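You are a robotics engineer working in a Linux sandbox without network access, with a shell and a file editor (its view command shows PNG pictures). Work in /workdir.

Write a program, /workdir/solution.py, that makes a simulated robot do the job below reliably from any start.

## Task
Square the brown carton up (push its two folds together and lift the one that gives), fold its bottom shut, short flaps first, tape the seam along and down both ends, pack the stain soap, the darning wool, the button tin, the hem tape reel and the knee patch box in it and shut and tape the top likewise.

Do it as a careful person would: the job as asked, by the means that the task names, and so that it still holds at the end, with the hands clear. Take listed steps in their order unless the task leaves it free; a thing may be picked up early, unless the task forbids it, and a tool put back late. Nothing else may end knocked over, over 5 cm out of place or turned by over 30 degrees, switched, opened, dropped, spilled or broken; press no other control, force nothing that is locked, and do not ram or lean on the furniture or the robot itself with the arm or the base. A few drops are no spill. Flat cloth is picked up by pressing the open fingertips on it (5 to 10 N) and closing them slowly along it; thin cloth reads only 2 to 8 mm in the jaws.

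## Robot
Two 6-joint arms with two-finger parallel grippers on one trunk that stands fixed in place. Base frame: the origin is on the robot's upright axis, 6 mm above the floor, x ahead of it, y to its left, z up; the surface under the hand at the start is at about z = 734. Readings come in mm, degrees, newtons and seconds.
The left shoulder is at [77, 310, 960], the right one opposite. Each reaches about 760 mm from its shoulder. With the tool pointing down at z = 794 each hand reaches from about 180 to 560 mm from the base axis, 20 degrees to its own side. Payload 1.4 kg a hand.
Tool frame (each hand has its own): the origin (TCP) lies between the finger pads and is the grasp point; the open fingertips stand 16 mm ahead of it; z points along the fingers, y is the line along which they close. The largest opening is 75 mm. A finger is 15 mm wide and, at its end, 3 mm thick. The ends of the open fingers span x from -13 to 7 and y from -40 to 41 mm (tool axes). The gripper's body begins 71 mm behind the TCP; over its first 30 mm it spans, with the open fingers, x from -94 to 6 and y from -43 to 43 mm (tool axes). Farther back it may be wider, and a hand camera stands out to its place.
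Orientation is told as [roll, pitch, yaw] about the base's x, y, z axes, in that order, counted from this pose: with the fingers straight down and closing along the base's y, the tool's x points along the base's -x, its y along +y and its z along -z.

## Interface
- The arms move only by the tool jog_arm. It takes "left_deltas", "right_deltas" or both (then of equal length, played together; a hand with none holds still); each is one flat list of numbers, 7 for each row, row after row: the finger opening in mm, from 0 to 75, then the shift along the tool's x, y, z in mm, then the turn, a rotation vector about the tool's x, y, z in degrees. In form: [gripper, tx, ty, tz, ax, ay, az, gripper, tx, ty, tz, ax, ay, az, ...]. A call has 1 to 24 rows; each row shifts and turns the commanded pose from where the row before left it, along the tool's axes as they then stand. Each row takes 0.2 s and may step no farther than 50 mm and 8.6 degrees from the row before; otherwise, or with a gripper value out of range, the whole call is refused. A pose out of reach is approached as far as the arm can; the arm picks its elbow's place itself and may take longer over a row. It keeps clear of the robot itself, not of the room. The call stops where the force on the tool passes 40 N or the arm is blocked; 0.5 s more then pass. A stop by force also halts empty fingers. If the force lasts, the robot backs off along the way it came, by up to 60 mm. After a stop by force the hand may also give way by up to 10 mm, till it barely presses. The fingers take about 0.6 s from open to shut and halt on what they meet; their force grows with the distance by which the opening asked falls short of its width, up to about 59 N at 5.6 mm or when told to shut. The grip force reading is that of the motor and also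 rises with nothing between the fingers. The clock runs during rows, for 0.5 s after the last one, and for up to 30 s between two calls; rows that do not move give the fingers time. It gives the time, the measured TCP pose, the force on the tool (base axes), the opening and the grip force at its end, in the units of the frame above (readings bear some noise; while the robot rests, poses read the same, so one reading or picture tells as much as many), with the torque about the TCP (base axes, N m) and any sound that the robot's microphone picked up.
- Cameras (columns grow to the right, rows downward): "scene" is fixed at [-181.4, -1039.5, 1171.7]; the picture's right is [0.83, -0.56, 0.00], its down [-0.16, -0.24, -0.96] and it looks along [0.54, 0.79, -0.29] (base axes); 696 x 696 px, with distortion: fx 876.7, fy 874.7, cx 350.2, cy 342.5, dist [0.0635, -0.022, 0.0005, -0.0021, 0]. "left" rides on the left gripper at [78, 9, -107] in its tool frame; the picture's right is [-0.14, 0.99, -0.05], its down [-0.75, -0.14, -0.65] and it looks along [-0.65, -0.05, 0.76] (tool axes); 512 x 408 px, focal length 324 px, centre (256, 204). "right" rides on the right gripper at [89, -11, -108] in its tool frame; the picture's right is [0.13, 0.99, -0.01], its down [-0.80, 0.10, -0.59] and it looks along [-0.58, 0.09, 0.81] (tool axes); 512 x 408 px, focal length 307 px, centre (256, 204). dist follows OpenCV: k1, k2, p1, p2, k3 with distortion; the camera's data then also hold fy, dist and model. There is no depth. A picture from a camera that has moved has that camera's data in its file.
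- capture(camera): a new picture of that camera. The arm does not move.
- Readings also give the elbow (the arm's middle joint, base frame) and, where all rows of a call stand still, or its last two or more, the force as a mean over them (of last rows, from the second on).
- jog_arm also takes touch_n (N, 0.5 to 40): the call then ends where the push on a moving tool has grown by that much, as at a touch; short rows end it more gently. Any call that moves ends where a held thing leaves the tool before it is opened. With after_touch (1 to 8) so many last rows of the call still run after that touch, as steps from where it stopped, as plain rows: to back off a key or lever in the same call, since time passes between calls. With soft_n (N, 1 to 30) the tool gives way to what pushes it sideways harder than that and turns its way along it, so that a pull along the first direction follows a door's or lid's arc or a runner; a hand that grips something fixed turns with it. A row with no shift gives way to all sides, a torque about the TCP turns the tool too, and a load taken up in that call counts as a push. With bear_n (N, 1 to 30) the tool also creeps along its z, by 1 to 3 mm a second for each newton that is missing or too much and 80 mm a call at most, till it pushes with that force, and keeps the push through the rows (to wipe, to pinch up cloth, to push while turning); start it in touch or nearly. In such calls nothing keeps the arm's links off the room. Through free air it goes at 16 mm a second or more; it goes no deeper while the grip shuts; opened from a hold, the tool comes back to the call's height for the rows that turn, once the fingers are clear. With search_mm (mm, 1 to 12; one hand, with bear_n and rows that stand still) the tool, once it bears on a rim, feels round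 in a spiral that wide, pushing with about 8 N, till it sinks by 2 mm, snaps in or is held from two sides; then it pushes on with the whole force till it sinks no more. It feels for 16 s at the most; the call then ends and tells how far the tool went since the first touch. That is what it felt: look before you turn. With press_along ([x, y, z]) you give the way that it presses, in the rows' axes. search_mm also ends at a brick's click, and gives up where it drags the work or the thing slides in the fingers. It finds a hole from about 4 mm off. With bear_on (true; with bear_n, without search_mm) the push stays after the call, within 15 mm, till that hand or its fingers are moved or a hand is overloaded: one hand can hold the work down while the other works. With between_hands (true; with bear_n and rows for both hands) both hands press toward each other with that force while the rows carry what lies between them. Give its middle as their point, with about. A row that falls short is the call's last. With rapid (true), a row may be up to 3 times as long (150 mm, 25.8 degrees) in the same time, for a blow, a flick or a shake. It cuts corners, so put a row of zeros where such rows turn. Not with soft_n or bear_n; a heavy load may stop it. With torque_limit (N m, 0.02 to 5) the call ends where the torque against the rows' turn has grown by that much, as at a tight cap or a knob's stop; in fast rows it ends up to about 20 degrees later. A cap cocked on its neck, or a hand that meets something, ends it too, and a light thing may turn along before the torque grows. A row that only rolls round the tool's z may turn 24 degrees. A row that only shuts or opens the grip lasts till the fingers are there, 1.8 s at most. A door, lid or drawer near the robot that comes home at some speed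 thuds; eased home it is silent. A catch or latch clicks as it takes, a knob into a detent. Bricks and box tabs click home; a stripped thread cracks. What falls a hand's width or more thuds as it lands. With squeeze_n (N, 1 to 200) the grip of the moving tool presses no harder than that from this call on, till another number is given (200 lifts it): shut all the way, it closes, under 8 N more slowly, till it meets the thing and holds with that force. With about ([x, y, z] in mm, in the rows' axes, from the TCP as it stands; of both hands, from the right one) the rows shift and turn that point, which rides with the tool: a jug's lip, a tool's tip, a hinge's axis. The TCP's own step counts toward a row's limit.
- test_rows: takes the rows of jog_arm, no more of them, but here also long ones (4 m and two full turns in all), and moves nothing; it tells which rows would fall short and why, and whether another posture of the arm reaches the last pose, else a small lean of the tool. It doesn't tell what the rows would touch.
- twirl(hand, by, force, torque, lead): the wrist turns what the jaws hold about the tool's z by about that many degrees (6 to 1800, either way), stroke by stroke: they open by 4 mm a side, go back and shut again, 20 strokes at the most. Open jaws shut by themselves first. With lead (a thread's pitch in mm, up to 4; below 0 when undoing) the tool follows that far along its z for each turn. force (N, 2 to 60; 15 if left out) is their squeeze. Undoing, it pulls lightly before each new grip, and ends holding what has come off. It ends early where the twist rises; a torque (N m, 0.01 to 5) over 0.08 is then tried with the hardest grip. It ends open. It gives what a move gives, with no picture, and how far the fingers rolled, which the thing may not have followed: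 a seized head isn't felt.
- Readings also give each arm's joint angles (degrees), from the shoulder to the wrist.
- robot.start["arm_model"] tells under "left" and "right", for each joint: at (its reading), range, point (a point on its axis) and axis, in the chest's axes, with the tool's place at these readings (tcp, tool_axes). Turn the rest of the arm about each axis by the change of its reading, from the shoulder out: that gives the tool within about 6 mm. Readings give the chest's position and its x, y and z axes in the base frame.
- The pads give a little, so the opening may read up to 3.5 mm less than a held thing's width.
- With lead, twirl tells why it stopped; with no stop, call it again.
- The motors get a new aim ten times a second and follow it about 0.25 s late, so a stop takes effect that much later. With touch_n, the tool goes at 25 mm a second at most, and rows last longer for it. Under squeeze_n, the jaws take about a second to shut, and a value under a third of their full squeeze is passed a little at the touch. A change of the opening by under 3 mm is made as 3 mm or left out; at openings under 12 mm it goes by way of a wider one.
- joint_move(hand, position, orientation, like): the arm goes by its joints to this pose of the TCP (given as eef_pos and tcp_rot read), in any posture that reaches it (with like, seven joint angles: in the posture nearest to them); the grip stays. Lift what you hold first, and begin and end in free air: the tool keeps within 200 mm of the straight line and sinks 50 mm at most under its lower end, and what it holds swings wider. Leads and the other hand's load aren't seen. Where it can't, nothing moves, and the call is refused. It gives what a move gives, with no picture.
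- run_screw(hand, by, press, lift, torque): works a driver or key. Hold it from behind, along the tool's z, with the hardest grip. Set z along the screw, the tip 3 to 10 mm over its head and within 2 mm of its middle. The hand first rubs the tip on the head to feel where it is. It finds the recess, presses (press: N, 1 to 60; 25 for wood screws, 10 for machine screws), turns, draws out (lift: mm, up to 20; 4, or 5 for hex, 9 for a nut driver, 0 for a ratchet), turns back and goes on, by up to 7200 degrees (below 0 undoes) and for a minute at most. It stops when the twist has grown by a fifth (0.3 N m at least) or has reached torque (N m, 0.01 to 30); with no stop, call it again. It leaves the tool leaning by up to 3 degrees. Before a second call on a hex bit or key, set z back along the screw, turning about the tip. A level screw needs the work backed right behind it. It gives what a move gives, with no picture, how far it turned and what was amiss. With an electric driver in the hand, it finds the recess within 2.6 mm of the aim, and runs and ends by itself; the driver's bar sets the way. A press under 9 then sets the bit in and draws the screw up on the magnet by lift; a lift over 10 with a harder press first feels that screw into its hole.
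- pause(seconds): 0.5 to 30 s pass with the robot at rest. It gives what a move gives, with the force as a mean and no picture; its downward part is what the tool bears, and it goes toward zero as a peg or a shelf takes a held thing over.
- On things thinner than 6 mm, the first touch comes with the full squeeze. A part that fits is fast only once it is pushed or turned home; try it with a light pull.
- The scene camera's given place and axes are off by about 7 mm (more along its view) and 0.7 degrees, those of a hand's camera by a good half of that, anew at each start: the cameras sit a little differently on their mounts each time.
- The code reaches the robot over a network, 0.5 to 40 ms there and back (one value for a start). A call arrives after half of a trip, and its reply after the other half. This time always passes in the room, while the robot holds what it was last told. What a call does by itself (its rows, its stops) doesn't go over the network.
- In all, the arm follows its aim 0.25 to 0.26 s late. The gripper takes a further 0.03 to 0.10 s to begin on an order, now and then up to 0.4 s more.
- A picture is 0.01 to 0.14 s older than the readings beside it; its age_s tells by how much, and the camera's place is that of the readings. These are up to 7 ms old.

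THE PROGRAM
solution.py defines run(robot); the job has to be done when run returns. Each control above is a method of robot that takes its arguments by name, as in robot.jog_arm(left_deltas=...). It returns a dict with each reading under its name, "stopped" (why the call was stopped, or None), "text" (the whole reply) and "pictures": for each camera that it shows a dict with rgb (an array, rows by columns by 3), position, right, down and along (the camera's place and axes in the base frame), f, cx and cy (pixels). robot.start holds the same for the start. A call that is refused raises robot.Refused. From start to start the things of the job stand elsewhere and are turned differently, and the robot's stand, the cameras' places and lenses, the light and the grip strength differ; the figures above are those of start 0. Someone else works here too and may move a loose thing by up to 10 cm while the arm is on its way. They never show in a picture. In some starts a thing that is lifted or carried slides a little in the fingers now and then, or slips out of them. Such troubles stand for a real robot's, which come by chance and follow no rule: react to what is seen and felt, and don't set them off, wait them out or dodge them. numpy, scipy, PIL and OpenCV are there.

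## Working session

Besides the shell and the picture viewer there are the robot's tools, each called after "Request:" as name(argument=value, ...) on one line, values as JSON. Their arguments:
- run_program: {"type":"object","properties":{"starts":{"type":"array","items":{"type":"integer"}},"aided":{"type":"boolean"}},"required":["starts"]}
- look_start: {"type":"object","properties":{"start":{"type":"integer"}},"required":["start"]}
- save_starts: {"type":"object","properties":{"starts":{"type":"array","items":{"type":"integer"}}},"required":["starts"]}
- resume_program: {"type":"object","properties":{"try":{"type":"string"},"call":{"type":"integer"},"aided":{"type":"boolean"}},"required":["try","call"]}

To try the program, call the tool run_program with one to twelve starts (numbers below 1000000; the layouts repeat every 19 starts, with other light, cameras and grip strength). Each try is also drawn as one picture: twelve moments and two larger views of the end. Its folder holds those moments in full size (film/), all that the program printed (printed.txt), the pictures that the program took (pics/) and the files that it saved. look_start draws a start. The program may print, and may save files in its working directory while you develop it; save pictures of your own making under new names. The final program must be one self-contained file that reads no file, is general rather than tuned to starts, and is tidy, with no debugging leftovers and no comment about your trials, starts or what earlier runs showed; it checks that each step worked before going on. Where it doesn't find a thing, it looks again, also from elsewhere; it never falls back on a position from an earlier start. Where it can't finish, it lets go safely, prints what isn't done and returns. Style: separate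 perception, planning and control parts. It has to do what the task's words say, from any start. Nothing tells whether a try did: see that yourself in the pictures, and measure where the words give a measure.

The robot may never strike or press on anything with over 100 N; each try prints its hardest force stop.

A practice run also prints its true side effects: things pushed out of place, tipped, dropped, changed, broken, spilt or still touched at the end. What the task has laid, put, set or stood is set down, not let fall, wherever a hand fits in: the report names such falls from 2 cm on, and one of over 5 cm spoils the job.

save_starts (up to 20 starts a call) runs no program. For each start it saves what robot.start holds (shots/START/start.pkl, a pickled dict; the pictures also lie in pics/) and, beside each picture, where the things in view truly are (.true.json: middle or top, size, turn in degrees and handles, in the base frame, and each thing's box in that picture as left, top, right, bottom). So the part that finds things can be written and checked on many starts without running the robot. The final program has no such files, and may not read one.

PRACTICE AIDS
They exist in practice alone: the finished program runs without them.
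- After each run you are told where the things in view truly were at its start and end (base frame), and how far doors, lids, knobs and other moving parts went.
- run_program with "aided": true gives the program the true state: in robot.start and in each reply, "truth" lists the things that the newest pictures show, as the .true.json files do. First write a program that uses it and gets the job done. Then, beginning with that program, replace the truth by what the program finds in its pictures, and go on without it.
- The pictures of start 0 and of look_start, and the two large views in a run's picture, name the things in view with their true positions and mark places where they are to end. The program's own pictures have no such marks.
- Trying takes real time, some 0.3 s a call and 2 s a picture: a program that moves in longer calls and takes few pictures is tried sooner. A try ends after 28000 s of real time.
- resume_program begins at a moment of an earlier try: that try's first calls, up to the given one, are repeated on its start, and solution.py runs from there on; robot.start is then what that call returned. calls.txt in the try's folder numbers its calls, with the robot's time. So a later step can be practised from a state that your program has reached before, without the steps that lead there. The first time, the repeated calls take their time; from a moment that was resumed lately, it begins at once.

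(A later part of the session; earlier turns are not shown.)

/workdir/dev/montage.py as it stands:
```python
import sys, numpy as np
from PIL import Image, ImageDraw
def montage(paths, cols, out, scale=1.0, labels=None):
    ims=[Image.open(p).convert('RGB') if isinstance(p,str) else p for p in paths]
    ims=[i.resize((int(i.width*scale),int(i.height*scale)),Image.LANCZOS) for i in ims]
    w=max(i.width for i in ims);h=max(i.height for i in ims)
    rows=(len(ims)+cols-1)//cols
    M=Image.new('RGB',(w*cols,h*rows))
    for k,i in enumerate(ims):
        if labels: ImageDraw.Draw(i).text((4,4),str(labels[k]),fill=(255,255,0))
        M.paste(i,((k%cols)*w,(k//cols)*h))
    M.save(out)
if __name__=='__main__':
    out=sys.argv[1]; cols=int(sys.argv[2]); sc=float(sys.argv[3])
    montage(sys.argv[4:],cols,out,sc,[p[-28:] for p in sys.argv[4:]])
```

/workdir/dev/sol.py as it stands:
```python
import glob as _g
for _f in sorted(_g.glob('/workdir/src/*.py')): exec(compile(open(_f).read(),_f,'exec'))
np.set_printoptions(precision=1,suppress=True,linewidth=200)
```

```bash
cd /workdir && cat src/20_things.py src/50_paths.py
```

```text
# ============================================================== model: things

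LENGTH, WIDTH, HEIGHT, FLAP, BOARD = 220, 150, 101.4, 75, 3.5
SHORT, LONG = (0, 2), (1, 3)
CARTON, GUN, TRAY = 'carton', 'tape gun', 'tray'


@dataclass(frozen=True)
class Carton:
    """Frame at the middle of the walls, x along the long ones, z toward the end being worked on.

    Walls 0 to 3 face +x, +y, -x, -y. A flap's angle is 0 in line with its wall and 90 when shut.
    """
    pose: np.ndarray
    corner: float = 90.0
    upper: tuple = (0, 0, 0, 0)
    lower: tuple = (0, 0, 0, 0)
    name = CARTON

    def wall(self, k):
        """Frame in the middle of a wall: y outward, z as the carton's."""
        side = WIDTH / 2 * vec(cos(self.corner), sin(self.corner), 0)
        own = shift(side) if k % 2 else shift(LENGTH / 2, 0, 0) @ turn('z', self.corner - 180)
        return self.pose @ turn('z', 180 * (k // 2)) @ own @ shift(0, BOARD / 2, 0)

    def flap(self, k, angle=None, lower=False):
        """Frame on the middle of a flap's crease: y out of its outer face, z toward its free edge."""
        if angle is None:
            angle = (self.lower if lower else self.upper)[k]
        rise = HEIGHT / 2 - (0 if k % 2 else 4)
        return self.wall(k) @ turn('y', 180 * lower) @ shift(0, 0, rise) @ turn('x', angle)

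    def wall_block(self, k):
        half = vec(LENGTH, BOARD, HEIGHT) / 2 if k % 2 else vec(WIDTH, BOARD, HEIGHT - 8) / 2
        return Block(self.wall(k), half, 'card')

    def flap_block(self, k, angle=None, lower=False):
        return Block(self.flap(k, angle, lower) @ shift(0, 0, FLAP / 2),
                     vec((LENGTH if k % 2 else WIDTH) / 2 - 3, BOARD / 2, FLAP / 2), 'card')

    def blocks(self, without=()):
        return ([self.wall_block(k) for k in range(4)]
                + [self.flap_block(k, lower=True) for k in range(4)]
                + [self.flap_block(k) for k in range(4) if k not in without])

    def folded(self, flaps, angle):
        return replace(self, upper=tuple(angle if k in flaps else a for k, a in enumerate(self.upper)))

    @property
    def shut(self):
        """Only tape keeps the long flaps this far down."""
        return min(self.upper[k] for k in LONG) > 78

    def moved(self, pose):
        return replace(self, pose=pose)

    def other_end(self):
        """The same carton, told from its other end."""
        def mirrored(angles):
            return angles[2], angles[1], angles[0], angles[3]
        return Carton(self.pose @ turn('y', 180), 180 - self.corner, mirrored(self.lower), mirrored(self.upper))

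    @property
    def left_fold(self):
        """While it lies on its side: frame under the left fold, x to the right fold, z up."""
        along, up = LENGTH / 2 + WIDTH / 2 * cos(self.corner), BOARD + WIDTH / 2 * sin(self.corner)
        return self.pose @ turn('x', -90) @ shift(-along, 0, -up)

    def lying(self, left_fold, corner):
        carton = replace(self, pose=np.eye(4), corner=corner)
        return carton.moved(left_fold @ inv(carton.left_fold))

    @property
    def lid(self):
        """Frame on the middle of the shut long flaps, x along the seam toward the robot."""
        return self.pose @ shift(0, 0, (HEIGHT + BOARD) / 2) @ turn('z', 180 * (self.pose[..., 0, 0] > 0))


# The tape gun lies on its side: x runs from the handle to the roller, z up.
HANDLE, ROLL, ROLLER = vec(-93.5, -17.2, 0), vec(38.5, 7.5, 0), vec(141.5, -50.5, 0)
ROLLER_RADIUS = 12
GOODS = ('stain soap', 'darning wool', 'button tin', 'hem tape reel', 'knee patch box')
SHAPES = {
    GUN: [Block(shift(HANDLE), vec(60, 9.5, 16), 'red'), Block(shift(ROLL), vec(54, 54, 23), 'tape', True),
          Block(shift(ROLL), vec(37, 37, 24), 'red', True), Block(shift(ROLLER), vec(12, 12, 26), None, True),
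          Block(shift(118, -32, 0), vec(20, 14, 29))],
    TRAY: [Block(np.eye(4), vec(145, 95, 3), 'wood')],
    'stain soap': [Block(np.eye(4), vec(75, 45, 28) / 2, 'yellow')],
    'darning wool': [Block(np.eye(4), vec(80, 50, 40) / 2, 'purple')],
    'button tin': [Block(np.eye(4), vec(54, 54, 27) / 2, 'teal', True)],
    'hem tape reel': [Block(np.eye(4), vec(50, 50, 28) / 2, 'white', True)],
    'knee patch box': [Block(np.eye(4), vec(70, 45, 22) / 2, 'green')],
}


@dataclass(frozen=True)
class Thing:
    """A rigid thing; the goods are gripped across their y."""
    name: str
    pose: np.ndarray

    @property
    def half(self):
        return np.max([block.half for block in SHAPES[self.name]], 0)

    @property
    def handle(self):
        return place(SHAPES[self.name][0].pose)

    @property
    def round(self):
        return SHAPES[self.name][0].drum

    @property
    def width(self):
        return 2 * SHAPES[self.name][0].half[1]

    @property
    def weight(self):
        return 4.4 if self.name == GUN else .5

    @property
    def squeeze(self):
        return 200 if self.name == GUN else 10

    def moved(self, pose):
        return replace(self, pose=pose)

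    def blocks(self):
        return [block._replace(pose=self.pose @ block.pose) for block in SHAPES[self.name]]

    def balls(self):
        """Balls that roughly fill the thing."""
        balls = []
        for pose, half, _, drum in self.blocks():
            radius = min(half.min(), 14)
            ring = np.arange(0, 360, 60)
            spots = np.r_[vec(cos(ring), sin(ring), 1), vec(sin(ring), cos(ring), -1)] if drum else CORNERS
            centres = apply(pose, np.unique((spots * (half - radius) / 2).round() * 2, axis=0))
            balls += [(*centre, radius) for centre in centres]
        return np.array(balls)


class Scene:
    """Where everything is believed to be, and where the work is done."""

    def __init__(self, floor, carton, things, palette=None):
        self.floor, self.carton, self.things, self.palette = floor, carton, things, palette
        self.doubts = []        # other ways in which the carton may stand, till it is seen again
        far = max(570, corners_of(carton.blocks())[:, 0].max()) + 70
        self.backdrop = Block(shift(far, 0, floor) @ turn('y', 25) @ shift(200, 0, 0), vec(200, 900, 330))
        tray_side = corners_of(things[TRAY].blocks())[:, 1].min()
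        line = min(tray_side - 110, -170)
        self.sideways = 425, min(tray_side - 150, -195), -85
        self.upturned = 445, line, -13

    def blocks(self, without=None):
        """All but the carton."""
        bodies = [thing for name, thing in self.things.items() if name != without] + self.doubts
        return [self.backdrop] + [block for body in bodies for block in body.blocks()]

    def screens(self, without=CARTON):
        """The solid parts that may hide something from a camera."""
        return [block for body in (self.carton, *self.things.values()) for block in body.blocks()
                if block.paint and body.name not in (without, TRAY)]

    def standing(self, carton, x, y, yaw):
        """The carton upright on the table at that place."""
        carton = carton.moved(shift(x, y, 0) @ turn('z', yaw))
        return carton.moved(shift(0, 0, self.floor - corners_of(carton.blocks())[:, 2].min()) @ carton.pose)

    def resting(self, thing):
        """The thing level on the table, or on the tray or the carton's bottom if it is over them."""
        def within(body, half):
            return (np.abs(apply(inv(level(body.pose)), place(thing.pose)))[:2] < half[:2]).all()

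        tray = self.things[TRAY]
        rise = 2 * max(tray.half[2] * within(tray, tray.half), BOARD * within(self.carton, vec(LENGTH, WIDTH) / 2))
        return thing.moved(level(thing.pose, self.floor + rise + thing.half[2]))

    def holds(self, thing):
        return (np.abs(apply(inv(self.carton.pose), place(thing.pose))) < vec(LENGTH, WIDTH, HEIGHT) / 2).all()
# ============================================================== planning: free paths

@dataclass
class Space:
    """What one arm has to keep clear of."""
    hand: str
    carried: np.ndarray
    floor: float
    blocks: list
    other: tuple = None

    def besides(self, blocks):
        return replace(self, blocks=self.blocks + blocks)

    def clearance(self, q):
        centres, radii = arm_balls(self.hand, q, self.carried)
        gap = np.minimum(centres[..., 2] - self.floor, block_distance(centres, BODY + self.blocks))
        if self.other is not None:
            there, size = self.other
            squares = (centres**2).sum(-1)[..., None] + (there**2).sum(-1)[..., None, :]
            apart = np.sqrt(np.abs(squares - 2 * centres @ np.swapaxes(there, -1, -2))) - size
            gap = np.minimum(gap, apart.min(-1) - 30)
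        wrist_ahead = 264 * sin(q[..., 1]) + 252 * cos(q[..., 1] + q[..., 2] - 14) + 74 * cos(q[..., 1:4].sum(-1))
        return np.minimum((gap - radii).min(-1), wrist_ahead - 40)

    def ease(self, tools, enough=15):
        """The lesser of the joints' room (degrees) and the clearance (mm) at each tool pose."""
        q = inverse(self.hand, tools)
        return np.minimum(np.minimum(joint_room(q) - 3, self.clearance(q)), enough)

    def least(self, *tools, enough=12):
        """For each trial, along the first axis, the least ease of all its poses."""
        return np.min([self.ease(poses, enough).reshape(len(poses), -1).min(1) for poses in tools], 0)


def free_path(space, start, goal, wanted=25):
    """Joint angles at the corners of a clear path, by two growing trees."""
    reach = vec(8, 8, 7, 5, 4, 3)
    ends = space.clearance(np.array([start, goal])) - 2

    def clear(a, b):
        q = np.linspace(a, b, int(norm((b - a) * reach) / 10) + 2)
        need = np.minimum(ends[0] + .12 * norm((q - start) * reach), ends[1] + .12 * norm((q - goal) * reach))
        return (space.clearance(q) >= np.minimum(need, wanted)).all()

    def straighten(path):
        kept, k = [path[0]], 0
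        while k < len(path) - 1:
            k = next((j for j in range(len(path) - 1, k + 1, -1) if clear(path[k], path[j])), k + 1)
            kept.append(path[k])
        return kept

    if clear(start, goal):
        return [start, goal]
    rng = np.random.default_rng(0)
    trees = ([[start]], [[goal]])
    for k in range(600):
        target = start + rng.random() * (goal - start) + rng.normal(size=6) * min(8 + k / 4, 45)
        target = np.clip(target, LOWEST + 6, HIGHEST - 6)
        branch = min(trees[k % 2], key=lambda b: norm((b[-1] - target) * reach))
        step = target - branch[-1]
        new = branch[-1] + step * min(1, rng.uniform(40, 200) / norm(step * reach))
        if not clear(branch[-1], new):
            continue
        trees[k % 2].append(branch + [new])
        facing = min(trees[1 - k % 2], key=lambda b: norm((b[-1] - new) * reach))
        if clear(new, facing[-1]):
            path = straighten(branch + [new] + facing[::-1])
            path = [q for a, b in zip(path, path[1:]) for q in np.linspace(a, b, 4, endpoint=False)] + path[-1:]
            return straighten(path[::-1])[::1 if k % 2 else -1]
    if wanted > 10:
        return free_path(space, start, goal, wanted / 2)
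    raise Trouble(f'the {space.hand} arm has no clear way')
```

```bash
cd /workdir && cat dev/lab.py dev/use dev/sum dev/dryall dev/last dev/seg; cat src/10_arm.py
```

```text
"""dev harness: truth-backed finders, logs, dumps, marks for resuming, dry runs"""
import glob,sys,os,pickle,json,time,traceback,copy
import sol
from sol import *
def I(v): return '['+' '.join('%d'%x for x in np.round(np.ravel(v)))+']'
WALLS=('right','back','left','front')
TRUE={GUN:'red tape gun',TRAY:'goods board'}
def true_carton(T,seen,flipped=False):
    g=lambda n:seen.get(n,{}).get('now',0)
    th=[T[n]['now'] if n!='back wall' else 180-T[n]['now'] for n in('right wall','left wall','back wall') if n in T] or [g('right wall')]
    c=Carton(np.eye(4),float(np.mean(th)),tuple(g(w+' bottom flap') for w in WALLS),tuple(g(w+' top flap') for w in WALLS));A=[];B=[]
    for k,w in enumerate(WALLS):
        n='brown carton' if k==3 else w+' wall'
        if n in T: A.append(place(c.wall(k)));B.append(T[n]['centre'])
        for lo,e in enumerate((' bottom flap',' top flap')):
            if w+e in T: A+=[place(c.flap(k,None,lo)),place(c.flap_block(k,None,lo).pose)];B+=[T[w+e]['pivot'],T[w+e]['centre']]
    if len(A)<4: return None if T is seen else true_carton(seen,seen,flipped)
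    A,B=np.array(A),np.array(B);R=spin(Rotation.align_vectors(B-B.mean(0),A-A.mean(0))[0].as_rotvec(degrees=True));c=replace(c,pose=shift(B.mean(0))@R@shift(-A.mean(0)))
    return c.other_end() if flipped else c
def half_turned(c):
    r=lambda a:(a[2],a[3],a[0],a[1]);return Carton(c.pose@turn('z',180),c.corner,r(c.upper),r(c.lower))
def like(c,g):
    if c is None: return None
    return max((c,half_turned(c),c.other_end(),half_turned(c.other_end())),key=lambda o:np.trace((inv(g.pose)@o.pose)[:3,:3])-np.abs(np.r_[o.lower]-g.lower).sum()/60)
def true_thing(T,name,guess=None):
    t=T.get(TRUE.get(name,name))
    if t is None: return None
    yaw=t['yaw']+(90 if t['size'][1]>t['size'][0]+5 else 0)
    if guess is None or t['tilt']<2: 
        if guess is not None and name!=GUN: yaw=heading(guess.pose)+wrap(yaw-heading(guess.pose),180)*(not SHAPES[name][0].drum)
        return Thing(name,shift(t['centre'])@turn('z',yaw))
    G=guess.pose
    if name!=GUN: return Thing(name,shift(t['centre']-place(G))@G)
    from scipy.optimize import least_squares
    def res(x):
        P=G@shift(x[:3])@spin(x[3:]);return np.r_[place(P)-t['centre'],apply(P,HANDLE)-t['handles'][0],wrap(heading(P)-t['yaw'])*norm(P[:2,0]),acos(P[2,2])-t['tilt'],x[3:]*.02]
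    x=least_squares(res,np.zeros(6)).x;return Thing(name,G@shift(x[:3])@spin(x[3:]))
def cs(c): return 'none' if c is None else 'C%s y%.0f t%.0f sq%.0f u%s'%(I(place(c.pose)),heading(c.pose),acos(c.pose[2,2]),c.corner,I(c.upper))+(' l'+I(c.lower) if np.abs(wrap(np.r_[c.lower],90)).max()>3 else '')
def ts(t): return 'none' if t is None else '%s y%.0f'%(I(place(t.pose)),heading(t.pose))
class Spy:
    def __init__(s,robot,P): s.rb=robot;s.start=robot.start;s.r=dict(robot.start);s.n=0;s.Refused=getattr(robot,'Refused',KeyError);s.seen={};s.T={};s.P=P;s.up(s.r)
    def up(s,r):
        if 'truth' in r: s.T={t['name'].replace('brown carton ',''):t for t in r['truth']};s.seen.update(s.T)
    def __getattr__(s,name):
        def f(**k):
            r=getattr(s.rb,name)(**k);s.n+=1;s.r.update(r);s.up(r)
            ex=[l for l in r['text'].split('\n') if l and not l.startswith(('time','left_','right_','chest','left joints allow','right joints allow','taken'))]
            if ex: s.P('  #',s.n,ex)
            return r
        return f
class Stop(BaseException): pass
FINDERS=('find_scene','find_carton','find_thing','find_held','still_there')
def run(robot,real=(),resume=None,until=None,calls=10**6,snap=True,first=None):
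    dry=isinstance(robot,Dry);f=robot.out if dry else open('log.txt','w');t0=time.time()
    lagf=None if dry else open('lag.txt','w')
    def P(*a): print(*a,file=f,flush=True)
    spy=Spy(robot,P);aided='truth' in robot.start;state=dict(step=0);real=FINDERS if real=='all' else real
    def say(*a):
        P('!!',*a)
        if not dry: print(spy.n,*a)
    sol.print=say
    if not dry and robot.start.get('time',9)>1:
        S=robot.start
        def far(p):
            A=pickle.load(open(p,'rb'))['bench']['arms'];return sum(norm(place(A[h].read_pose)-S[h+'_eef_pos']) if h+'_eef_pos' in S else norm(place(A[h].read_pose@A[h].told_mount)-S['pictures'][h]['position']) if h in S['pictures'] else 0 for h in HANDS)
        resume=min(glob.glob('/workdir/runs/%s*/s_*.pkl'%(resume or '')),key=far);P('resumed',resume,far(resume))
        st=pickle.load(open(resume,'rb'));bench=Bench.__new__(Bench);bench.__dict__.update(st['bench'],robot=spy,at_work=());spy.n=st['n'];spy.seen={**st['seen'],**spy.seen};state=st['state']
        for h,a in bench.arms.items():
            if 'cal' in st: SHOULDER[h],ZERO[h]=st['cal'][0][h],st['cal'][1][h]
            else: ZERO[h],a.sag=a.zero,np.zeros(6)
    else: bench=Bench(spy)
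    def tc(g=None):
        g=g or (bench.scene and bench.scene.carton)
        if dry and g: return g
        c=true_carton(spy.T,spy.seen) if aided and not dry else None
        return like(c,g) if g else c
    def t_scene(views):
        if dry: return robot.scene
        things={n:true_thing(spy.seen,n) for n in SHAPES}
        return Scene(float(spy.seen['brown carton']['foot_top_z'][0]),true_carton(spy.seen,spy.seen),things) if all(things.values()) else None
    def t_thing(views,scene,g,*a): return g if dry else true_thing(spy.seen,g.name,g)
    def t_still(views,scene,body,*a):
        t=tc() if isinstance(body,Carton) else t_thing(views,scene,body);return norm(place(t.pose)-place(body.pose))<6
    truth=dict(find_scene=t_scene,find_carton=lambda v,s,g:tc(g[0]),find_thing=t_thing,find_held=lambda v,g:t_thing(v,0,g),still_there=t_still)
    def finder(name):
        own=ORIG.get(name)
        def g(*a):
            t=truth[name](*a) if aided else None;c0=time.process_time()
            for v in a[0]: v.__dict__.pop('edges',0)
            if not dry: pickle.dump((a,t),open('d_%04d_%s.pkl'%(spy.n,name),'wb'))
            r=own(*a) if name in real else t
            sh=lambda x:cs(x) if isinstance(x,Carton) else ts(x) if isinstance(x,Thing) else '%.1f %s %s'%(x.floor,cs(x.carton),[ts(q) for q in x.things.values()]) if isinstance(x,Scene) else x
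            P(spy.n,'==',name,sh(r),*(['(%.1fs)'%(time.process_time()-c0)] if name in real else []),*(['\n      true',sh(t)] if name in real and aided else []),*(['was',ts(a[1])] if name=='find_held' else []));return r
        return g
    for name in FINDERS: setattr(sol,name,finder(name))
    def cal(views):
        if dry: return {h:robot.rng.normal(size=15)*USUAL_ERRORS*(robot.k>18) for h in HANDS}
        pickle.dump(views,open('d_%04d_calibrate.pkl'%spy.n,'wb'));e=ORIG['calibrate'](views);P('cal',e);return e
    sol.calibrate=cal
    def take_(b,thing,pick):
        if dry: robot.width[pick.hand]=thing.width
        return ORIG['take'](b,thing,pick)
    sol.take=take_
    def mark(tag):
        P('MARK',spy.n,tag,'sim %.0f real %.0f'%(spy.r.get('time',0),time.time()-t0))
        if not dry: pickle.dump(dict(bench={k:v for k,v in bench.__dict__.items() if k!='robot' and not callable(v)},n=spy.n,seen=spy.seen,state=state,cal=(dict(SHOULDER),dict(ZERO))),open('s_%04d.pkl'%spy.n,'wb'))
        else: pickle.dump(bench.scene,open('/workdir/view/dry/%s_%d.pkl'%(robot.k,spy.n),'wb'))
        if spy.n>calls or until and (until==tag or until=='%d%s'%(state['step'],tag)): raise Stop
    def play(moves,**k):
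        fr=sys._getframe(1)
        while fr.f_code.co_name in('move','push','hold','travel'): fr=fr.f_back
        try: Motion.play(bench,moves,**k)
        finally:
            o=[spy.n,'%s:%d'%(fr.f_code.co_name[:8],fr.f_lineno)]
            if aided and not dry and bench.scene:
                c=cs(tc((bench.scene.doubts+[None])[0]))
                if c!=state.get('c'): o.append(c)
                state['c']=c
            for h in moves:
                a=bench.arms[h]
                if not dry: print(spy.n,int(h=='right'),int(fr.f_code.co_name in('go','park')),a.weight,*np.round(np.r_[a.read,a.lag,a.slack,a.push],3),file=lagf,flush=True)
                o+=[h[0].upper()+I(a.tip)]+(['q'+I(inverse(h,a.aim))] if dry else ['m'+I(a.miss),'F'+I(a.force),'g%.0f'%a.gap])
                if a.held and aided and not dry:
                    g=a.held.moved(a.pose@a.held.pose);t=true_thing(spy.T,g.name,g)
                    if t: o.append('held'+I(place(t.pose)-place(g.pose)))
            P(*o)
    bench.play=play
    def attempt(act,*d): mark(act.__name__);return Bench.attempt(bench,act,*d)
    bench.attempt=attempt
    def pack_(b,name): mark(name);return ORIG['pack'](b,name)
    sol.pack=pack_
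    def stepper(k,fn):
        def g(b): state['step']=k;mark('step');fn(b)
        return g
    sol.STEPS=[(w,stepper(k,fn)) for k,(w,fn) in enumerate(ORIG['STEPS'])][state['step']:];sol.Bench=lambda r:bench
    try:
        if first: exec(open('/workdir/dev/'+first).read() if first.endswith('.py') else first,dict(vars(sol),b=bench,bench=bench,Stop=Stop,P=P,spy=spy,mark=mark))
        sol.run(spy)
    except Stop: P('stopped')
    except Exception: P(traceback.format_exc());print(traceback.format_exc()[-600:])
    sol.Bench=Bench;P('END',spy.n,'sim %.0f real %.0f cpu %.0f'%(spy.r.get('time',0),time.time()-t0,time.process_time()))
ORIG=dict(vars(sol))
def why(space,tools):
    """which limit binds at each pose"""
    for T in np.reshape(tools,(-1,4,4)):
        q=inverse(space.hand,T);c,r=arm_balls(space.hand,q,space.carried);B=BODY+space.blocks;D=np.array([(block_distance(c,[b])-r).reshape(-1,len(r)).min(0) for b in B]);i,j=np.unravel_index(D.argmin(),D.shape)
        print(space.hand[0],I(place(T)),'q',I(q),'room %.0f floor %.0f block %.0f (#%d %s ball %s) all %.0f'%(joint_room(q),(c[:,2]-r).min()-space.floor,D.min(),i,B[i].paint,I(space.carried[j]) if j<len(space.carried) else j-len(space.carried),space.clearance(q)))
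def verbose():
    def settle(score,spread,start,what,at_least=-6,**k):
        x,best=best_of(score,spread,np.array(start,float),**k);print(what,x,'%.1f'%best);e=Space.ease
        def ease(s,t,enough=15): why(s,t);return e(s,t,enough)
        Space.ease=ease;score(x[None]);Space.ease=e;return x
    sol.settle=settle
class Dry:
    def __init__(s,k,out):
        s.out=out;s.k=k;s.rng=np.random.default_rng(k);k%=19;s.start=pickle.load(open(f'/workdir/shots/{k}/start.pkl','rb'));T={}
        for c in['scene','left','right']:
            for t in json.load(open(f'/workdir/shots/{k}/pics/000_{c}.true.json'))['things']: T.setdefault(t['name'].replace('brown carton ',''),t)
        fs=[g for g in glob.glob('/workdir/runs/*/d_*_find_scene.pkl') if int(g.split('start')[1].split('/')[0])%19==k];fs=[t for t in(pickle.load(open(g,'rb'))[1] for g in fs[:3]) if t]
        if fs: s.scene=Scene(fs[0].floor,fs[0].carton,fs[0].things)
        else:
            c=true_carton(T,T);z=round(c.left_fold[2,3]);th={n:true_thing(T,n) for n in SHAPES};p=np.mean([T[n]['centre'] for n in GOODS if n in T],0);g=apply(c.left_fold,(530,0,29));print('missing',[n for n in th if not th[n]],file=out)
            th[GUN]=th[GUN] or Thing(GUN,shift(np.clip(g[0]-40,400,510),*g[1:])@turn('z',-15));th[TRAY]=th[TRAY] or Thing(TRAY,shift(*p[:2],z+3))
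            s.scene=Scene(z,c,{n:t or Thing(n,shift(p+(0,120,0))) for n,t in th.items()})
        s.start['truth']=list(T.values());s.a={h:Arm(h,s.start) for h in HANDS};s.c={h:s.a[h].command for h in HANDS};s.r=dict(s.start);s.width=dict(left=3,right=3)
    def reply(s,**k):
        r=s.r;r.update(text='taken heard snap',stopped=None,pictures={});r['time']+=.5+.2*max(len(k.get(h+'_deltas',[])) for h in HANDS)/7
        for h in HANDS:
            for d in np.reshape(k.get(h+'_deltas',[]),(-1,7)):
                assert 0<=d[0]<=75 and np.isfinite(d).all(),d
                s.c[h]=T=s.c[h]@shift(d[1:4])@spin(d[4:]);a=told_joints(h,T);g=1 if h=='right' else -1
                if d[0]>r[h+'_opening']+1 and r[h+'_opening']==s.width[h]: s.width[h]=3
                r[h+'_opening']=max(d[0],s.width[h])
                r[h+'_eef_pos']=list(place(T));r[h+'_tcp_rot']=list(Rotation.from_matrix((T@turn('y',180))[:3,:3]).as_euler('xyz',degrees=True));r[h+'_joint angles']=[g*a[0],a[1],0,a[2]+90,a[3],90-g*a[4],g*a[5]]
            C=s.c[h]@s.a[h].told_mount;r['pictures'][h]=dict(s.start['pictures'][h],position=place(C),along=axis(C,'z'),right=axis(C,'x'))
        return r
    jog_arm=pause=capture=joint_move=reply
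if __name__=='__main__':
    os.makedirs('/workdir/view/dry',exist_ok=True);row=Arm.row;sol.FRICTION=sol.FRICTION*1e-3;sol.DRAG=sol.DRAG*0
    def free(s,aim,opening,push): s.weight=0;return row(s,aim,opening,0*push)
    Arm.row=free
    for k in sys.argv[1:]:
        t=time.time();fn='/workdir/view/dry/%s.txt'%k;run(Dry(int(k),open(fn,'w')));L=open(fn).read().split('\n');bad=[l[3:] for l in L if l.startswith('!!')]
        print(k,L[-2],'%.0fs'%(time.time()-t),[b[-70:] for b in dict.fromkeys(bad)],flush=True)
#!/bin/bash
# dev/use "until='3step', real='all'"   (resume state is found by the hands' places)
printf "import sys; sys.path.insert(0,'/workdir/dev')\nimport lab\ndef run(robot): lab.run(robot,%s)\n" "$1" > /workdir/solution.py
#!/usr/bin/env python3
# dev/sum RUN [start] [from]: story of runs; finder results with (error vs truth)
import sys,glob,re
import numpy as np
N=lambda s:np.array([float(x) for x in re.findall(r'-?\d+',s)])
for d in sorted(glob.glob('/workdir/runs/%s_start%s'%(sys.argv[1],(sys.argv[2:]+['*'])[0]))):
    print('==',d.split('/')[-1]);L=open(d+'/log.txt').read().split('\n');off=None;o='';fr=int((sys.argv[3:]+[0])[0]);on=not fr
    for i,l in enumerate(L):
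        w=l.split();tr=L[i+1].strip()[5:] if i+1<len(L) and L[i+1].startswith('      true') else ''
        if l.startswith('MARK'):
            if not on and int(w[1])>=fr: on=True;o=''
            if w[2]!='step': o+='\n%s %s'%(w[1],w[2].split('_')[0]+('L' if 'long' in l else ''))
        elif l.startswith(('!!','END','Trace','  #')) or 'Error' in l:
            if 'heard: rip' not in l: o+=' {%s}'%l.strip().replace('!! ','').replace('Setback: ','')[-60:]
        elif '== find_carton' in l:
            s=l.split('find_carton ')[1].split(' (')[0];o+=' > '+re.sub(r' t(0|1) ',' ',s)
            if tr and s=='none': o+=' TRUE '+tr
            elif tr:
                e=N(s)[:10]-N(tr)[:10];e[3]=(e[3]+180)%360-180
                if off is None: off=e[:3].copy();o+=' off%s'%off.astype(int)
                e[:3]-=off
                if np.abs(e).max()>6: o+=' ERR%s'%e.astype(int)
        elif '== still_there' in l and (w[3]!='True'): o+=' moved?'
        elif re.search('== find_(thing|held|scene)',l) and ('None' in l or 'none' in l): o+=' %s:None'%w[2][5:]
    print(re.sub(' +',' ',o.strip()))
#!/bin/bash
cd /workdir; (dev/py dev/lab.py 0 1 2 3 4 5 6 7 8 9 > /tmp/o1 2>&1 &  dev/py dev/lab.py 10 11 12 13 14 15 16 17 18 > /tmp/o2 2>&1; wait); cat /tmp/o1 /tmp/o2 | sed 's/The carton is packed and sealed./OK/; s/Setback: //g; s/no posture was found to/NP/g; s/real.*cpu [0-9]*//' | cut -c1-300
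#!/bin/bash
# dev/last [from to width]: log of the newest run without travel lines
d=$(ls -d /workdir/runs/*_start* | tail -1); b=$(basename $d); /workdir/dev/seg ${b%%_*} ${b##*start} ${1:-0} ${2:-9999} ${3:-140} | grep -v " go:\| park:\|still_there True\|^      true [TF]\|heard: rip"
#!/bin/bash
# dev/seg run start from to
awk -v a=$3 -v b=$4 '{n=($1=="MARK"||$1=="#")?$2:($1+0>0?$1:n)} n>=a && n<=b' /workdir/runs/$1_start$2/log.txt | cut -c1-${5:-170}
# ============================================================== model: arms

HANDS = ('left', 'right')
OTHER = {'left': 'right', 'right': 'left'}
MOUNTED = {'left': vec(60, 300, 960), 'right': vec(60, -300, 960)}
SHOULDER, ZERO = dict(MOUNTED), {hand: np.zeros(6) for hand in HANDS}       # set by the calibration
LINKS = (((0, 0, 0), 'z'), ((20, 0, 0), 'y'), ((0, 0, 264), 'y'),
         ((245, 0, 60), 'y'), ((74, 0, 0), 'z'), ((0, 0, 0), 'x'))
FLANGE = shift(166.3, 0, -44) @ turn('y', 90)
LOWEST = vec(-140, -88, -66, -88, -88, -118)
HIGHEST = vec(140, 118, 85, 88, 88, 118)
STIFFNESS = np.radians(vec(80, 80, 80, 10, 10, 10))    # N m for each degree of lag
FRICTION = vec(.45, .45, .45, 1.05, 1, .85)            # lag that overcomes a joint's friction
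DRAG = vec(.13, .13, .12, .4, .2, 0)                   # more of that lag for each N m of load
FLEX = vec(0, .03, .02, .35, .25, .3)                  # unread bending, degrees for each N m
PLAY = vec(.18, .15, .15, .06, .18, 0)                 # unread backlash
TIP = vec(-6, 0, 16)                                   # shut fingertips, in the tool frame
BODY = [Block(shift(-28, 0, 660), vec(200, 447, 200)), Block(shift(-40, 0, 1300), vec(60, 40, 500)),
        Block(shift(60, 300, 920), vec(55, 55, 100)), Block(shift(60, -300, 920), vec(55, 55, 100))]


def chain(hand, q):
    """Poses of the six joints and of the tool."""
    poses = [shift(SHOULDER[hand])]
    for k, (offset, name) in enumerate(LINKS):
        poses.append(poses[-1] @ shift(offset) @ turn(name, q[..., k] + ZERO[hand][k]))
    return poses[1:] + [poses[-1] @ FLANGE]


def forward(hand, q):
    return chain(hand, q)[-1]


def inverse(hand, tool):
    """Joint angles with the elbow up; beyond reach the elbow is past its range."""
    wrist = tool @ inv(FLANGE)
    w = place(wrist) - SHOULDER[hand]
    q1 = atan2(w[..., 1], w[..., 0])
    m = turn('z', -q1) @ wrist
    pitch = atan2(-m[..., 2, 0], m[..., 0, 0])
    q5 = 90 - acos(m[..., 1, 0])
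    q6 = atan2(-m[..., 1, 2], m[..., 1, 1])
    out = norm(w[..., :2]) - 20 - 74 * cos(pitch)
    up = w[..., 2] + 74 * sin(pitch)
    upper, fore, span = 264, np.hypot(245, 60), np.hypot(out, up)
    q2 = 90 - atan2(up, out) - acos((upper**2 + span**2 - fore**2) / (2 * upper * span))
    q3 = 90 + atan2(60, 245) - acos((upper**2 + fore**2 - span**2) / (2 * upper * fore))
    q3 = q3 - np.maximum(span - upper - fore, 0)
    return vec(q1, q2, q3, pitch - q2 - q3, q5, q6) - ZERO[hand]


def told_tool(hand, q):
    """The tool's pose as the robot reckons it, without the calibration."""
    return shift(MOUNTED[hand] - SHOULDER[hand]) @ forward(hand, q - ZERO[hand])


def told_joints(hand, tool):
    return inverse(hand, shift(SHOULDER[hand] - MOUNTED[hand]) @ tool) + ZERO[hand]


def joint_room(q):
    return np.minimum(q - LOWEST, HIGHEST - q).min(-1)


def levers(poses, point):
    """Joint torques (6 x 3, N m) of unit forces at a point."""
    return np.stack([np.cross(axis(pose, name), point - place(pose))
                     for pose, (_, name) in zip(poses, LINKS)], -2) / 1000


def gravity(poses):
    """Joint torques of the arm's own weight."""
    at = [place(pose) for pose in poses]
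    weights = (((at[1] + at[2]) / 2, 12.8), ((at[2] + at[3]) / 2, 8.8), (at[4], 4.4),
               (apply(poses[5], (40, 0, 0)), 3.9), (apply(poses[6], (-30, 0, -90)), 6.9))
    return -sum(weight * levers(poses, point)[..., 2] * (np.arange(6) <= link)
                for link, (point, weight) in enumerate(weights, 1))


def true_joints(hand, read, lag):
    """Joint angles of the links, given those of the motors and their lag behind the command."""
    torque = gravity(chain(hand, read)) - STIFFNESS * lag
    return read + FLEX * torque + PLAY * np.tanh(torque / vec(.2, .2, .2, .05, .05, .05))


def hand_balls(hand, opening):
    """Balls (x, y, z, radius) that cover a hand and its camera, in the tool frame."""
    finger = [(-3, 1, 11, 4), (-7, 3, -15, 8), (-14, 5, -38, 13), (-10, 5, -60, 14), (-42, 5, -58, 14)]
    balls = [(x, side * (opening / 2 + y), z, r) for side in (1, -1) for x, y, z, r in finger]
    balls += [(x, y, -80, 12) for x in (-84, -58, -31, -4) for y in (-33, 0, 33)]
    balls += [(x, 0, x / 6 - 132, 8) for x in (5, 23, 41, 59)]
    balls += [(-44, 0, -120, 32), (-44, 0, -166, 36), (89, 8 if hand == 'left' else -8, -116, 19)]
    return np.array(balls, float)


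def arm_balls(hand, q, carried):
    """Centres and radii of balls that cover the arm and the balls that its tool carries."""
    poses = chain(hand, q)
    shoulder, elbow, wrist = (place(pose) for pose in poses[1:4])
    links = [apply(poses[4], (0, 0, 46)), *(wrist + s * (elbow - wrist) for s in (0, .25, .5, .75, 1)),
             .6 * elbow + .4 * shoulder]
    centres = np.concatenate([apply(poses[6], carried[:, :3]), np.stack(links, -2)], -2)
    return centres, np.r_[carried[:, 3], 33, 40, 38, 38, 45, 55, 45]
```

```bash
cd /workdir && cat src/35_fitting.py && sed -n 1,60p src/30_cameras.py
```

```text
# ============================================================== perception: fitting models to pictures

# A tint is how much redder than green and how much yellower than blue a colour is, in percent.
# Each paint has its palest tint, and how far its hue may stray.
PAINTS = {'card': (15, 31, .25), 'wood': (13, 26, .25), 'tape': (28, 50, .25), 'red': (50, 28, .2),
          'yellow': (6, 70, .2), 'purple': (10, -19, .5), 'teal': (-26, -14, .15), 'green': (-20, 9, .2)}
Light = namedtuple('Light', 'white table')
Marks = namedtuple('Marks', 'vectors kind block')
Sight = namedtuple('Sight', 'spots pixel across slant bare length area')
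Tally = namedtuple('Tally', 'hit length painted area')
FACE, CREASE, OUTLINE = range(3)


def tint_of(balanced):
    return np.log(balanced + np.float32(.03)) @ np.float32([[100, 50], [-100, 50], [0, -100]])


def likeness(picture, paint, palette):
    """For each pixel, from -1 to 1, how much more it looks like the paint than like the table or the room."""
    if paint is None or palette is None:
        return np.zeros(picture.free.shape, np.int8)
    light = palette[picture.hand]
    balanced = cv2.GaussianBlur(picture.rgb / np.float32(light.white), (0, 0), 1.2)
    red, yellow = np.moveaxis(tint_of(balanced), -1, 0)

    def off(tint, palest, deepest):
        a, b = tint[0], tint[1] / 2
        depth = np.clip((red * a + yellow / 2 * b) / (a * a + b * b + 1), palest, deepest)
        return np.sqrt((red - depth * a)**2 + (yellow / 2 - depth * b)**2)

    if paint == 'white':
        return np.clip(np.minimum(3 - off((0, 0), 0, 0) / 4, 8 * balanced[..., 1] - 3), -1, .5)
    room = np.minimum(off(light.table, -.5, 1.2), 6 + PAINTS[paint][2] * off((0, 0), 0, 0))
    return np.clip((room - off(PAINTS[paint], 1, 6)) / 5, -1, 1) * np.minimum(8 * balanced.max(-1), 1)


@cache
def marks_on(half, drum, spacing):
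    """Marks on a block's faces and edges: a place, a step along the edge and the normals on both sides of each."""
    def spread(a, b, apart):
        count = int(norm(b - a) / apart + .7)
        return [a + (b - a) * (k + .5) / count for k in range(count)]

    def edge(a, b, kind, *normals, share=1):
        spots = spread(a, b, spacing)
        return [(kind, (spot, share * (b - a) / len(spots), *normals)) for spot in spots]

    def face(a, b, up, normal):
        spots = [spot for foot in spread(a, b, 2 * spacing) for spot in spread(foot, foot + up, 2 * spacing)]
        area = normal * norm(b - a) * norm(up) / max(len(spots), 1)
        return [(FACE, (spot, 0 * Z, area, area)) for spot in spots if not drum or norm(spot[:2]) < half[0]]

    half = vec(*half)
    angles = np.arange(0, 360, 20) if drum else vec(45, 135, 225, 315)
    ring = vec(cos(angles), sin(angles), 0) * half * (1.015 if drum else 2**.5)
    normals = unit(np.cross(np.roll(ring, -1, 0) - ring, Z))
    board, top, marks = half.min() < 5, half * Z, []
    for k, (a, b) in enumerate(zip(ring, np.roll(ring, -1, 0))):
        marks += edge(a + top, b + top, OUTLINE if board else CREASE, normals[k], Z)
        marks += edge(a - top, b - top, CREASE, normals[k], -Z)
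        marks += edge(a - top, a + top, OUTLINE if drum or board else CREASE, normals[k], normals[k - 1],
                      share=.6 if board else 1)
        marks += [] if drum else face(a - top, b - top, 2 * top, normals[k])
    for side in (1, -1):
        marks += face(half * (-1, -1, side), half * (1, -1, side), 2 * half * Y, side * Z)
    return tuple(map(np.array, zip(*marks)))


def marks_of(blocks, spacing):
    """All marks of a body, so arranged that one product with its blocks' poses places them."""
    parts = []
    for k, block in enumerate(blocks):
        kind, own = marks_on(tuple(block.half), block.drum, spacing)
        slots = np.zeros((4, len(blocks), 4, len(kind)), np.float32)
        slots[:, k, :3], slots[0, k, 3] = own.transpose(1, 2, 0), 1
        parts.append((slots.reshape(4, 4 * len(blocks), -1), kind, np.full(len(kind), k)))
    return Marks(*(np.concatenate(part, -1) for part in zip(*compress(parts, (block.paint for block in blocks)))))


def sight_of(picture, marks, blocks, around=None):
    """Where the marks fall in each trial of a body, and how many pixels of edge or face each one shows.

    Blocks hide marks only if those around the body are given.
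    """
    poses = np.concatenate(np.broadcast_arrays(*(block.pose for block in blocks)), -1)
    rows = np.float32(inv(picture.pose) @ poses).reshape(-1, 4, poses.shape[-1])[:, :3].swapaxes(0, 1)
    at, along, first, second = (rows @ vectors for vectors in marks.vectors)
    facing, other_facing, scale = -(at * first).sum(0), -(at * second).sum(0), picture.focal / np.maximum(at[2], 30)
    spots = at[:2] * scale + np.float32(picture.centre)[:, None, None]
    along = (along[:2] - at[:2] * along[2] * scale / picture.focal) * scale
    length = np.sqrt(along[0]**2 + along[1]**2 + 1e-9)
    bare = np.where(marks.kind == OUTLINE, facing * other_facing < 0, np.maximum(facing, other_facing) > 0)
    for k, (pose, half, _, drum) in enumerate([] if around is None else blocks + around):
        into = np.float32(inv(pose) @ picture.pose).reshape(-1, 4, 4)[:, :3]
        slow = 1 / (into[..., :3] @ at.swapaxes(0, 1) + 1e-6)
        middle, reach = -into[..., 3:] * slow, np.abs(slow) * np.float32(half * (1 - .2 * drum * (1 - Z)) + .5)[:, None]
        enter, leave = (middle - reach).max(1), (middle + reach).min(1)
        bare &= (enter > np.minimum(leave, 1)) | (leave < 0) | (marks.block == k)
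    pixel = picture.pixel(spots)
    seen = picture.free[pixel] & (at[2] > 30) & bare
    slant = np.int8(np.arctan2(along[1], along[0]) * (SLANTS / np.pi) + (SLANTS + .5)) % SLANTS
    return Sight(spots, pixel, np.array([-along[1], along[0]]) / length, slant, bare,
                 length * (seen & (marks.kind != FACE)), facing * scale**3 / picture.focal * (seen & (marks.kind == FACE)))


class Match:
    """Weighs poses and shapes of a body against the edges and colours in some pictures."""

    def __init__(self, pictures, body, palette=None, around=()):
        blocks = body.blocks()
        self.pictures, self.palette, self.around = pictures, palette, list(around)
        self.marks = marks_of(blocks, 5 if max(blocks[0].half) < 70 else 14)
        self.common = .8 if palette and blocks[0].paint == 'card' else 0     # much else is brown, too
        self.paints = []
        for picture in pictures:
            maps = {paint: likeness(picture, paint, palette) for paint in {block.paint for block in blocks}}
            self.paints.append(np.array(list(maps.values())))
        self.layer = np.array([list(maps).index(block.paint) for block in blocks])

    def tally(self, body, blur, marks=None):
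        """Given each picture's marks, nothing is taken to hide them."""
        blocks, sums = body.blocks(), 0
        hits = np.float32(np.exp(-(np.arange(256) / 4 / blur)**2 / 2))
        for picture, paints, own in zip(self.pictures, self.paints, marks or [self.marks] * len(self.pictures)):
            sight = sight_of(picture, own, blocks, None if marks else self.around)
            sums += np.sum([sight.length * hits[picture.edges[(sight.slant, *sight.pixel)]], sight.length,
                            sight.area * paints[(self.layer[own.block], *sight.pixel)], sight.area], -1)
        return Tally(*sums)

    def score(self, body, blur=1.5, marks=None):
        tally = self.tally(body, blur, marks)
        return tally.hit - .35 * tally.length + (tally.painted - (0 if marks else self.common) * tally.area) / 20

    def confirms(self, body):
        hit, length, painted, area = np.ravel(self.tally(body, 1.5))
        return hit > .52 * length + 20 and painted >= -.1 * area

    def best(self, bodies, blur=1.5):
        return max(bodies, key=lambda body: self.score(body, blur)[0])

    def sweep(self, body, reach, step, turns, blur, count=3):
        """The best few places of the body on a level grid about where it is."""
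        turned, marks = nudged(body, vec(0, 0, 0, 0, 0, turns)).blocks(), []
        for picture in self.pictures:
            bare = sight_of(picture, self.marks, turned, self.around).bare.mean(0) > .3
            kept = np.random.default_rng(0).permutation(np.flatnonzero(bare))[:200]
            marks.append(Marks(*(part[..., kept] for part in self.marks)))
        xs, ys = (step * np.arange(-(r // step), r // step + 1) for r in np.broadcast_to(reach, 2))
        trials = np.array([(x, y, 0, 0, 0, yaw) for x in xs for y in ys for yaw in turns], float)
        scores = np.concatenate([self.score(nudged(body, some), blur, marks)
                                 for some in np.array_split(trials, len(trials) // 250 + 1)])
        found = []
        for _ in range(count):
            peak = trials[scores.argmax()]
            scores[norm((trials - peak) / (step, step, 1, 1, 1, 8)) < 2.5] = -np.inf
            found.append(nudged(body, peak))
        return found

    def refine(self, build, spread, blurs=(6, 5, 4, 3, 3, 2, 2, 1.5, 1.5)):
        """The body, built from parameters that lie about so far from zero, whose edges fit best."""
        spread, offsets = np.array(spread, float), np.arange(-15, 16)
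        x, steps = 0 * spread, .1 * np.eye(len(spread) + 1, len(spread), -1)
        for blur in blurs:
            trials = build(x + steps).blocks()
            blocks = [block._replace(pose=block.pose.reshape(-1, 4, 4)[0]) for block in trials]
            stiffness, pull = np.diag(spread**-2), -x / spread**2
            for picture in self.pictures:
                shown = sight_of(picture, self.marks, blocks, self.around).length[0] > 0
                sight = sight_of(picture, Marks(*(part[..., shown] for part in self.marks)), trials)
                spots, across = sight.spots[:, :1], sight.across[:, :1]
                away = picture.edges[(sight.slant[0], *picture.pixel(spots + offsets[:, None] * across))] / 4
                shares = np.exp(-2 * away**2 - (offsets[:, None] / blur)**2 / 2)
                slopes = ((sight.spots[:, 1:] - spots) * across).sum(0) / .1
                weights = sight.length[0] / 25 / blur / (shares.sum(0) + .3)
                stiffness += slopes * weights * shares.sum(0) @ slopes.T
                pull += slopes * weights @ (offsets @ shares)
            x += np.linalg.solve(stiffness, pull)
        return build(x)


def nudged(body, x):
    """The body shifted, and turned about its middle, by the first six parameters."""
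    middle = place(body.pose)
    return body.moved(shift(middle + x[..., :3]) @ spin(x[..., 3:6]) @ shift(-middle) @ body.pose)
# ============================================================== perception: cameras

FINGER = np.array([(8, -1, 18), (-9, -1, 18), (8, 5, 18), (9, -2, -66), (-50, -2, -66), (9, 24, -60), (-50, 24, -60)])
RAIL = CORNERS * (52, 95, 10) + (-42, 0, -75)
SLANTS = 12


class Picture:
    """Has rgb, focal, centre, pose, and free: the pixels that show the room."""

    def project(self, points):
        """Columns and rows of points in the picture."""
        own = (points - place(self.pose)) @ self.pose[:3, :3]
        return self.centre + self.focal * own[..., :2] / np.maximum(own[..., 2:], 1)

    def rays(self, pixels):
        return unit(np.c_[(pixels - self.centre) / self.focal, np.ones(len(pixels))])

    def pixel(self, spots):
        """Indices of the pixels nearest to columns and rows."""
        return tuple(np.int16(np.clip(spot + .5, 0, size - 1)) for spot, size in zip(spots[::-1], self.free.shape))

    def colours(self, points):
        """The colours of points; not a number where the picture does not show them."""
        pixel = self.pixel(np.moveaxis(self.project(points), -1, 0))
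        return np.where(self.free[pixel][..., None], self.rgb[pixel], np.float32('nan'))

    def outline(self, points):
        return cv2.convexHull(np.int32(np.clip(self.project(points), -5000, 5000)))

    @cached_property
    def edges(self):
        """For each slant, the distance from each pixel to the nearest edge of about that slant, in quarter pixels."""
        smooth = cv2.GaussianBlur(np.log(self.rgb + np.float32(40)), (0, 0), 1)
        channels = cv2.transform(smooth, np.array([[1, 1, 1], [3, -3, 0], [1.2, 1.2, -2.4]]) / 3)
        dx, dy = cv2.Sobel(channels, -1, 1, 0), cv2.Sobel(channels, -1, 0, 1)
        xx, xy, yy = (np.einsum('ijk,ijk->ij', a, b) for a, b in ((dx, dx), (dx, dy), (dy, dy)))
        across = atan2(cv2.GaussianBlur(2 * xy, (0, 0), 1.5), cv2.GaussianBlur(xx - yy, (0, 0), 1.5)) / 2
        strength = 1000 * np.sqrt(xx + yy)
        grain = max(np.percentile(strength[self.free], 30), 15)
        strength -= cv2.morphologyEx(cv2.blur(strength, (3, 3)), cv2.MORPH_OPEN, np.ones((7, 7))).clip(0, strength)
        ridges = cv2.Canny(np.int16(strength * cos(across)), np.int16(strength * sin(across)), 3 * grain, 5 * grain,
                           L2gradient=True)
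        rows, columns = np.nonzero(ridges * self.free)
        distances = np.ones((SLANTS, *ridges.shape), np.uint8)
        for k, plain in enumerate(distances):
            like = np.abs(wrap(across[rows, columns] + 90 - 180 * k / SLANTS, 180)) < 15
            plain[rows[like], columns[like]] = 0
            plain[:] = np.minimum(cv2.distanceTransform(plain, cv2.DIST_L2, 3), 60) * 4
        return distances


@dataclass(eq=False)
class View(Picture):
    """A hand camera's picture, with the arm as it stood."""
    hand: str
    rgb: np.ndarray
    focal: float
    centre: np.ndarray
    joints: np.ndarray
```

```bash
cd /workdir && sed -n 60,85p src/30_cameras.py; grep -h "still_there False" runs/06*/log.txt | wc -l;  grep -h "still_there True" runs/06*/log.txt | wc -l; grep -A1 "still_there False" runs/06*/log.txt | cut -c1-120
```

```text
    joints: np.ndarray
    mount: np.ndarray
    opening: float
    pose: np.ndarray

    @cached_property
    def free(self):
        free = np.ones(self.rgb.shape[:2], np.uint8)
        finger = FINGER + Y * self.opening / 2
        for part in (RAIL, finger, finger * (1, -1, 1)):
            cv2.fillConvexPoly(free, self.outline(apply(self.pose @ inv(self.mount), part)), 0)
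        return cv2.erode(free, np.ones((9, 9)), borderValue=0) > 0

    def corrected(self, errors):
        mount, tool = remount(self.mount, errors), forward(self.hand, self.joints + errors[:6])
        return replace(self, mount=mount, pose=shift(shoulder_error(errors)) @ tool @ mount)


class Overhead(Picture):
    """What lies at one height, as if seen from far above: the middle colour of all the views of each spot."""

    def __init__(self, views, height):
        self.focal, self.centre = 10000, vec(289.5, 149.5)
        self.pose = frame(vec(480, -170, height + 20000), -Z, -Y)
        rows, columns = np.mgrid[:300, :580]
        spots = apply(self.pose, 2 * vec(columns - self.centre[0], rows - self.centre[1], self.focal))
6
52
runs/060_start21/log.txt:304 == still_there False (0.2s) 
runs/060_start21/log.txt-      true False
--
runs/060_start21/log.txt:389 == still_there False (0.2s) 
runs/060_start21/log.txt-      true False
--
runs/060_start21/log.txt:414 == still_there False (0.2s) 
runs/060_start21/log.txt-      true False
--
runs/060_start21/log.txt:439 == still_there False (0.1s) 
runs/060_start21/log.txt-      true False
--
runs/060_start21/log.txt:464 == still_there False (0.2s) 
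runs/060_start21/log.txt-      true False
--
runs/066_start19/log.txt:245 == still_there False (0.2s) 
runs/066_start19/log.txt-      true False
```

```bash
cd /workdir && cat dev/ov.py dev/t1.py; dev/py dev/ov.py 0.8 4 060_start21/d_0304 060_start21/d_0389 066_start19/d_0245 2>&1 | tail -3
```

```text
"""overlay of truth (and optional found) on dumped views"""
from lab import *
from PIL import Image
from montage import montage
EDG=[(i,j) for i in range(8) for j in range(i) if np.abs(CORNERS[i]-CORNERS[j]).sum()==2]
def draw(im,view,blocks,col,s):
    for b in blocks:
        if b.drum:
            a=np.arange(0,361,15);L=[apply(b.pose,vec(cos(a),sin(a),z)*b.half) for z in(-1,1)]
        else: c=apply(b.pose,CORNERS*b.half);L=[np.linspace(c[i],c[j],8) for i,j in EDG]
        for l in L:
            l=l[(l-place(view.pose))@axis(view.pose,'z')>30]
            if len(l)>1: cv2.polylines(im,[np.int32(((view.project(l)+.5)*s-.5)*8)],False,col,1,cv2.LINE_AA,3)
def bl(x):
    if isinstance(x,Scene): return x.carton.blocks()+[b for t in x.things.values() for b in t.blocks()]
    return x.blocks() if hasattr(x,'blocks') else []
def show(items,s=1,cols=3,out='a'):
    ims=[]
    for v,*bs in items:
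        im=cv2.resize(v.rgb,None,fx=s,fy=s,interpolation=cv2.INTER_CUBIC if s>1 else cv2.INTER_AREA)
        for b,c in zip(bs,((0,255,0),(255,0,255),(0,200,255))): draw(im,v,bl(b),c,s)
        ims.append(Image.fromarray(im[::-1,::-1]))
    montage(ims,cols,'/workdir/view/%s.png'%out,1,['%d%s'%(i,it[0].hand[0]) for i,it in enumerate(items)])
def load(p): return pickle.load(open(sorted(glob.glob('/workdir/runs/'+p+'*'))[0],'rb'))
if __name__=='__main__':
    it=[]
    for p in sys.argv[3:]:
        a,t=load(p);it+=[(v,t if bl(t) else a[2] if len(a)>2 else None) for v in a[0]]
    show(it,float(sys.argv[1]),int(sys.argv[2]))
"""offline test of finders: dev/py dev/t1.py PATTERN"""
from ov import *
import sol
def pal_for(p):
    k=p.split('start')[1].split('/')[0];f='/tmp/pal%s.pkl'%k
    if not os.path.exists(f):
        (V,),S=load('*start%s/d_*_find_scene'%k);pickle.dump(palette_of(V,S.carton),open(f,'wb'))
    return pickle.load(open(f,'rb'))
def get(p):
    if not p.startswith('/'): p=sorted(glob.glob('/workdir/runs/'+p+'*'))[0]
    a,t=pickle.load(open(p,'rb'))
    for v in a[0]: [v.__dict__.pop(k,0) for k in('edges','free')]
    if len(a)>2 and not getattr(a[1],'palette',0): a[1].palette=pal_for(p)
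    return a,t
Q=[];oc=Match.confirms
def conf(s,b):
    h,l,p,a=np.ravel(s.tally(b,1.5));ok=oc(s,b);Q.append((b,'%d%%/%d c%d%s'%(100*h/(l+1),l,100*p/(a+1),'' if ok else ' REJ')));return ok
Match.confirms=conf
def diff(f,t):
    if isinstance(f,Carton):
        t=like(t,f);return '%s y%.0f sq%.0f%+.0f u%s%s'%(I(place(f.pose)-place(t.pose)),wrap(heading(f.pose)-heading(t.pose)),t.corner,f.corner-t.corner,I(t.upper),I(np.r_[f.upper]-t.upper))
    return f.name.split()[-1]+I(place(f.pose)-place(t.pose))+('' if SHAPES[f.name][0].drum else 'y%.0f'%wrap(heading(f.pose)-heading(t.pose),180))
if __name__=='__main__':
  for pat in sys.argv[1:]:
    for p in sorted(glob.glob('/workdir/runs/'+pat+'*')):
        a,t=get(p);name=p.split('/')[-1][7:-4];Q.clear();t0=time.process_time();r=getattr(sol,name)(*a);tag='%s/%s %.1fs'%(p.split('/')[3].replace('_start',':'),p.split('/')[4][3:6],time.process_time()-t0)
        if name=='find_scene': print(tag,'; '.join(diff(b,t.carton if isinstance(b,Carton) else t.things[b.name]).split(' sq')[0]+' '+q for b,q in Q))
        elif isinstance(r,(bool,np.bool_)): print(tag,r,t,end='; ')
        else: print(tag,*(diff(b,t)+' '+q for b,q in Q[-1:]))
    l=l[(l-place(view.pose))@axis(view.pose,'z')>30]
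                 ^^^^^^^^^
AttributeError: 'View' object has no attribute 'pose'
```

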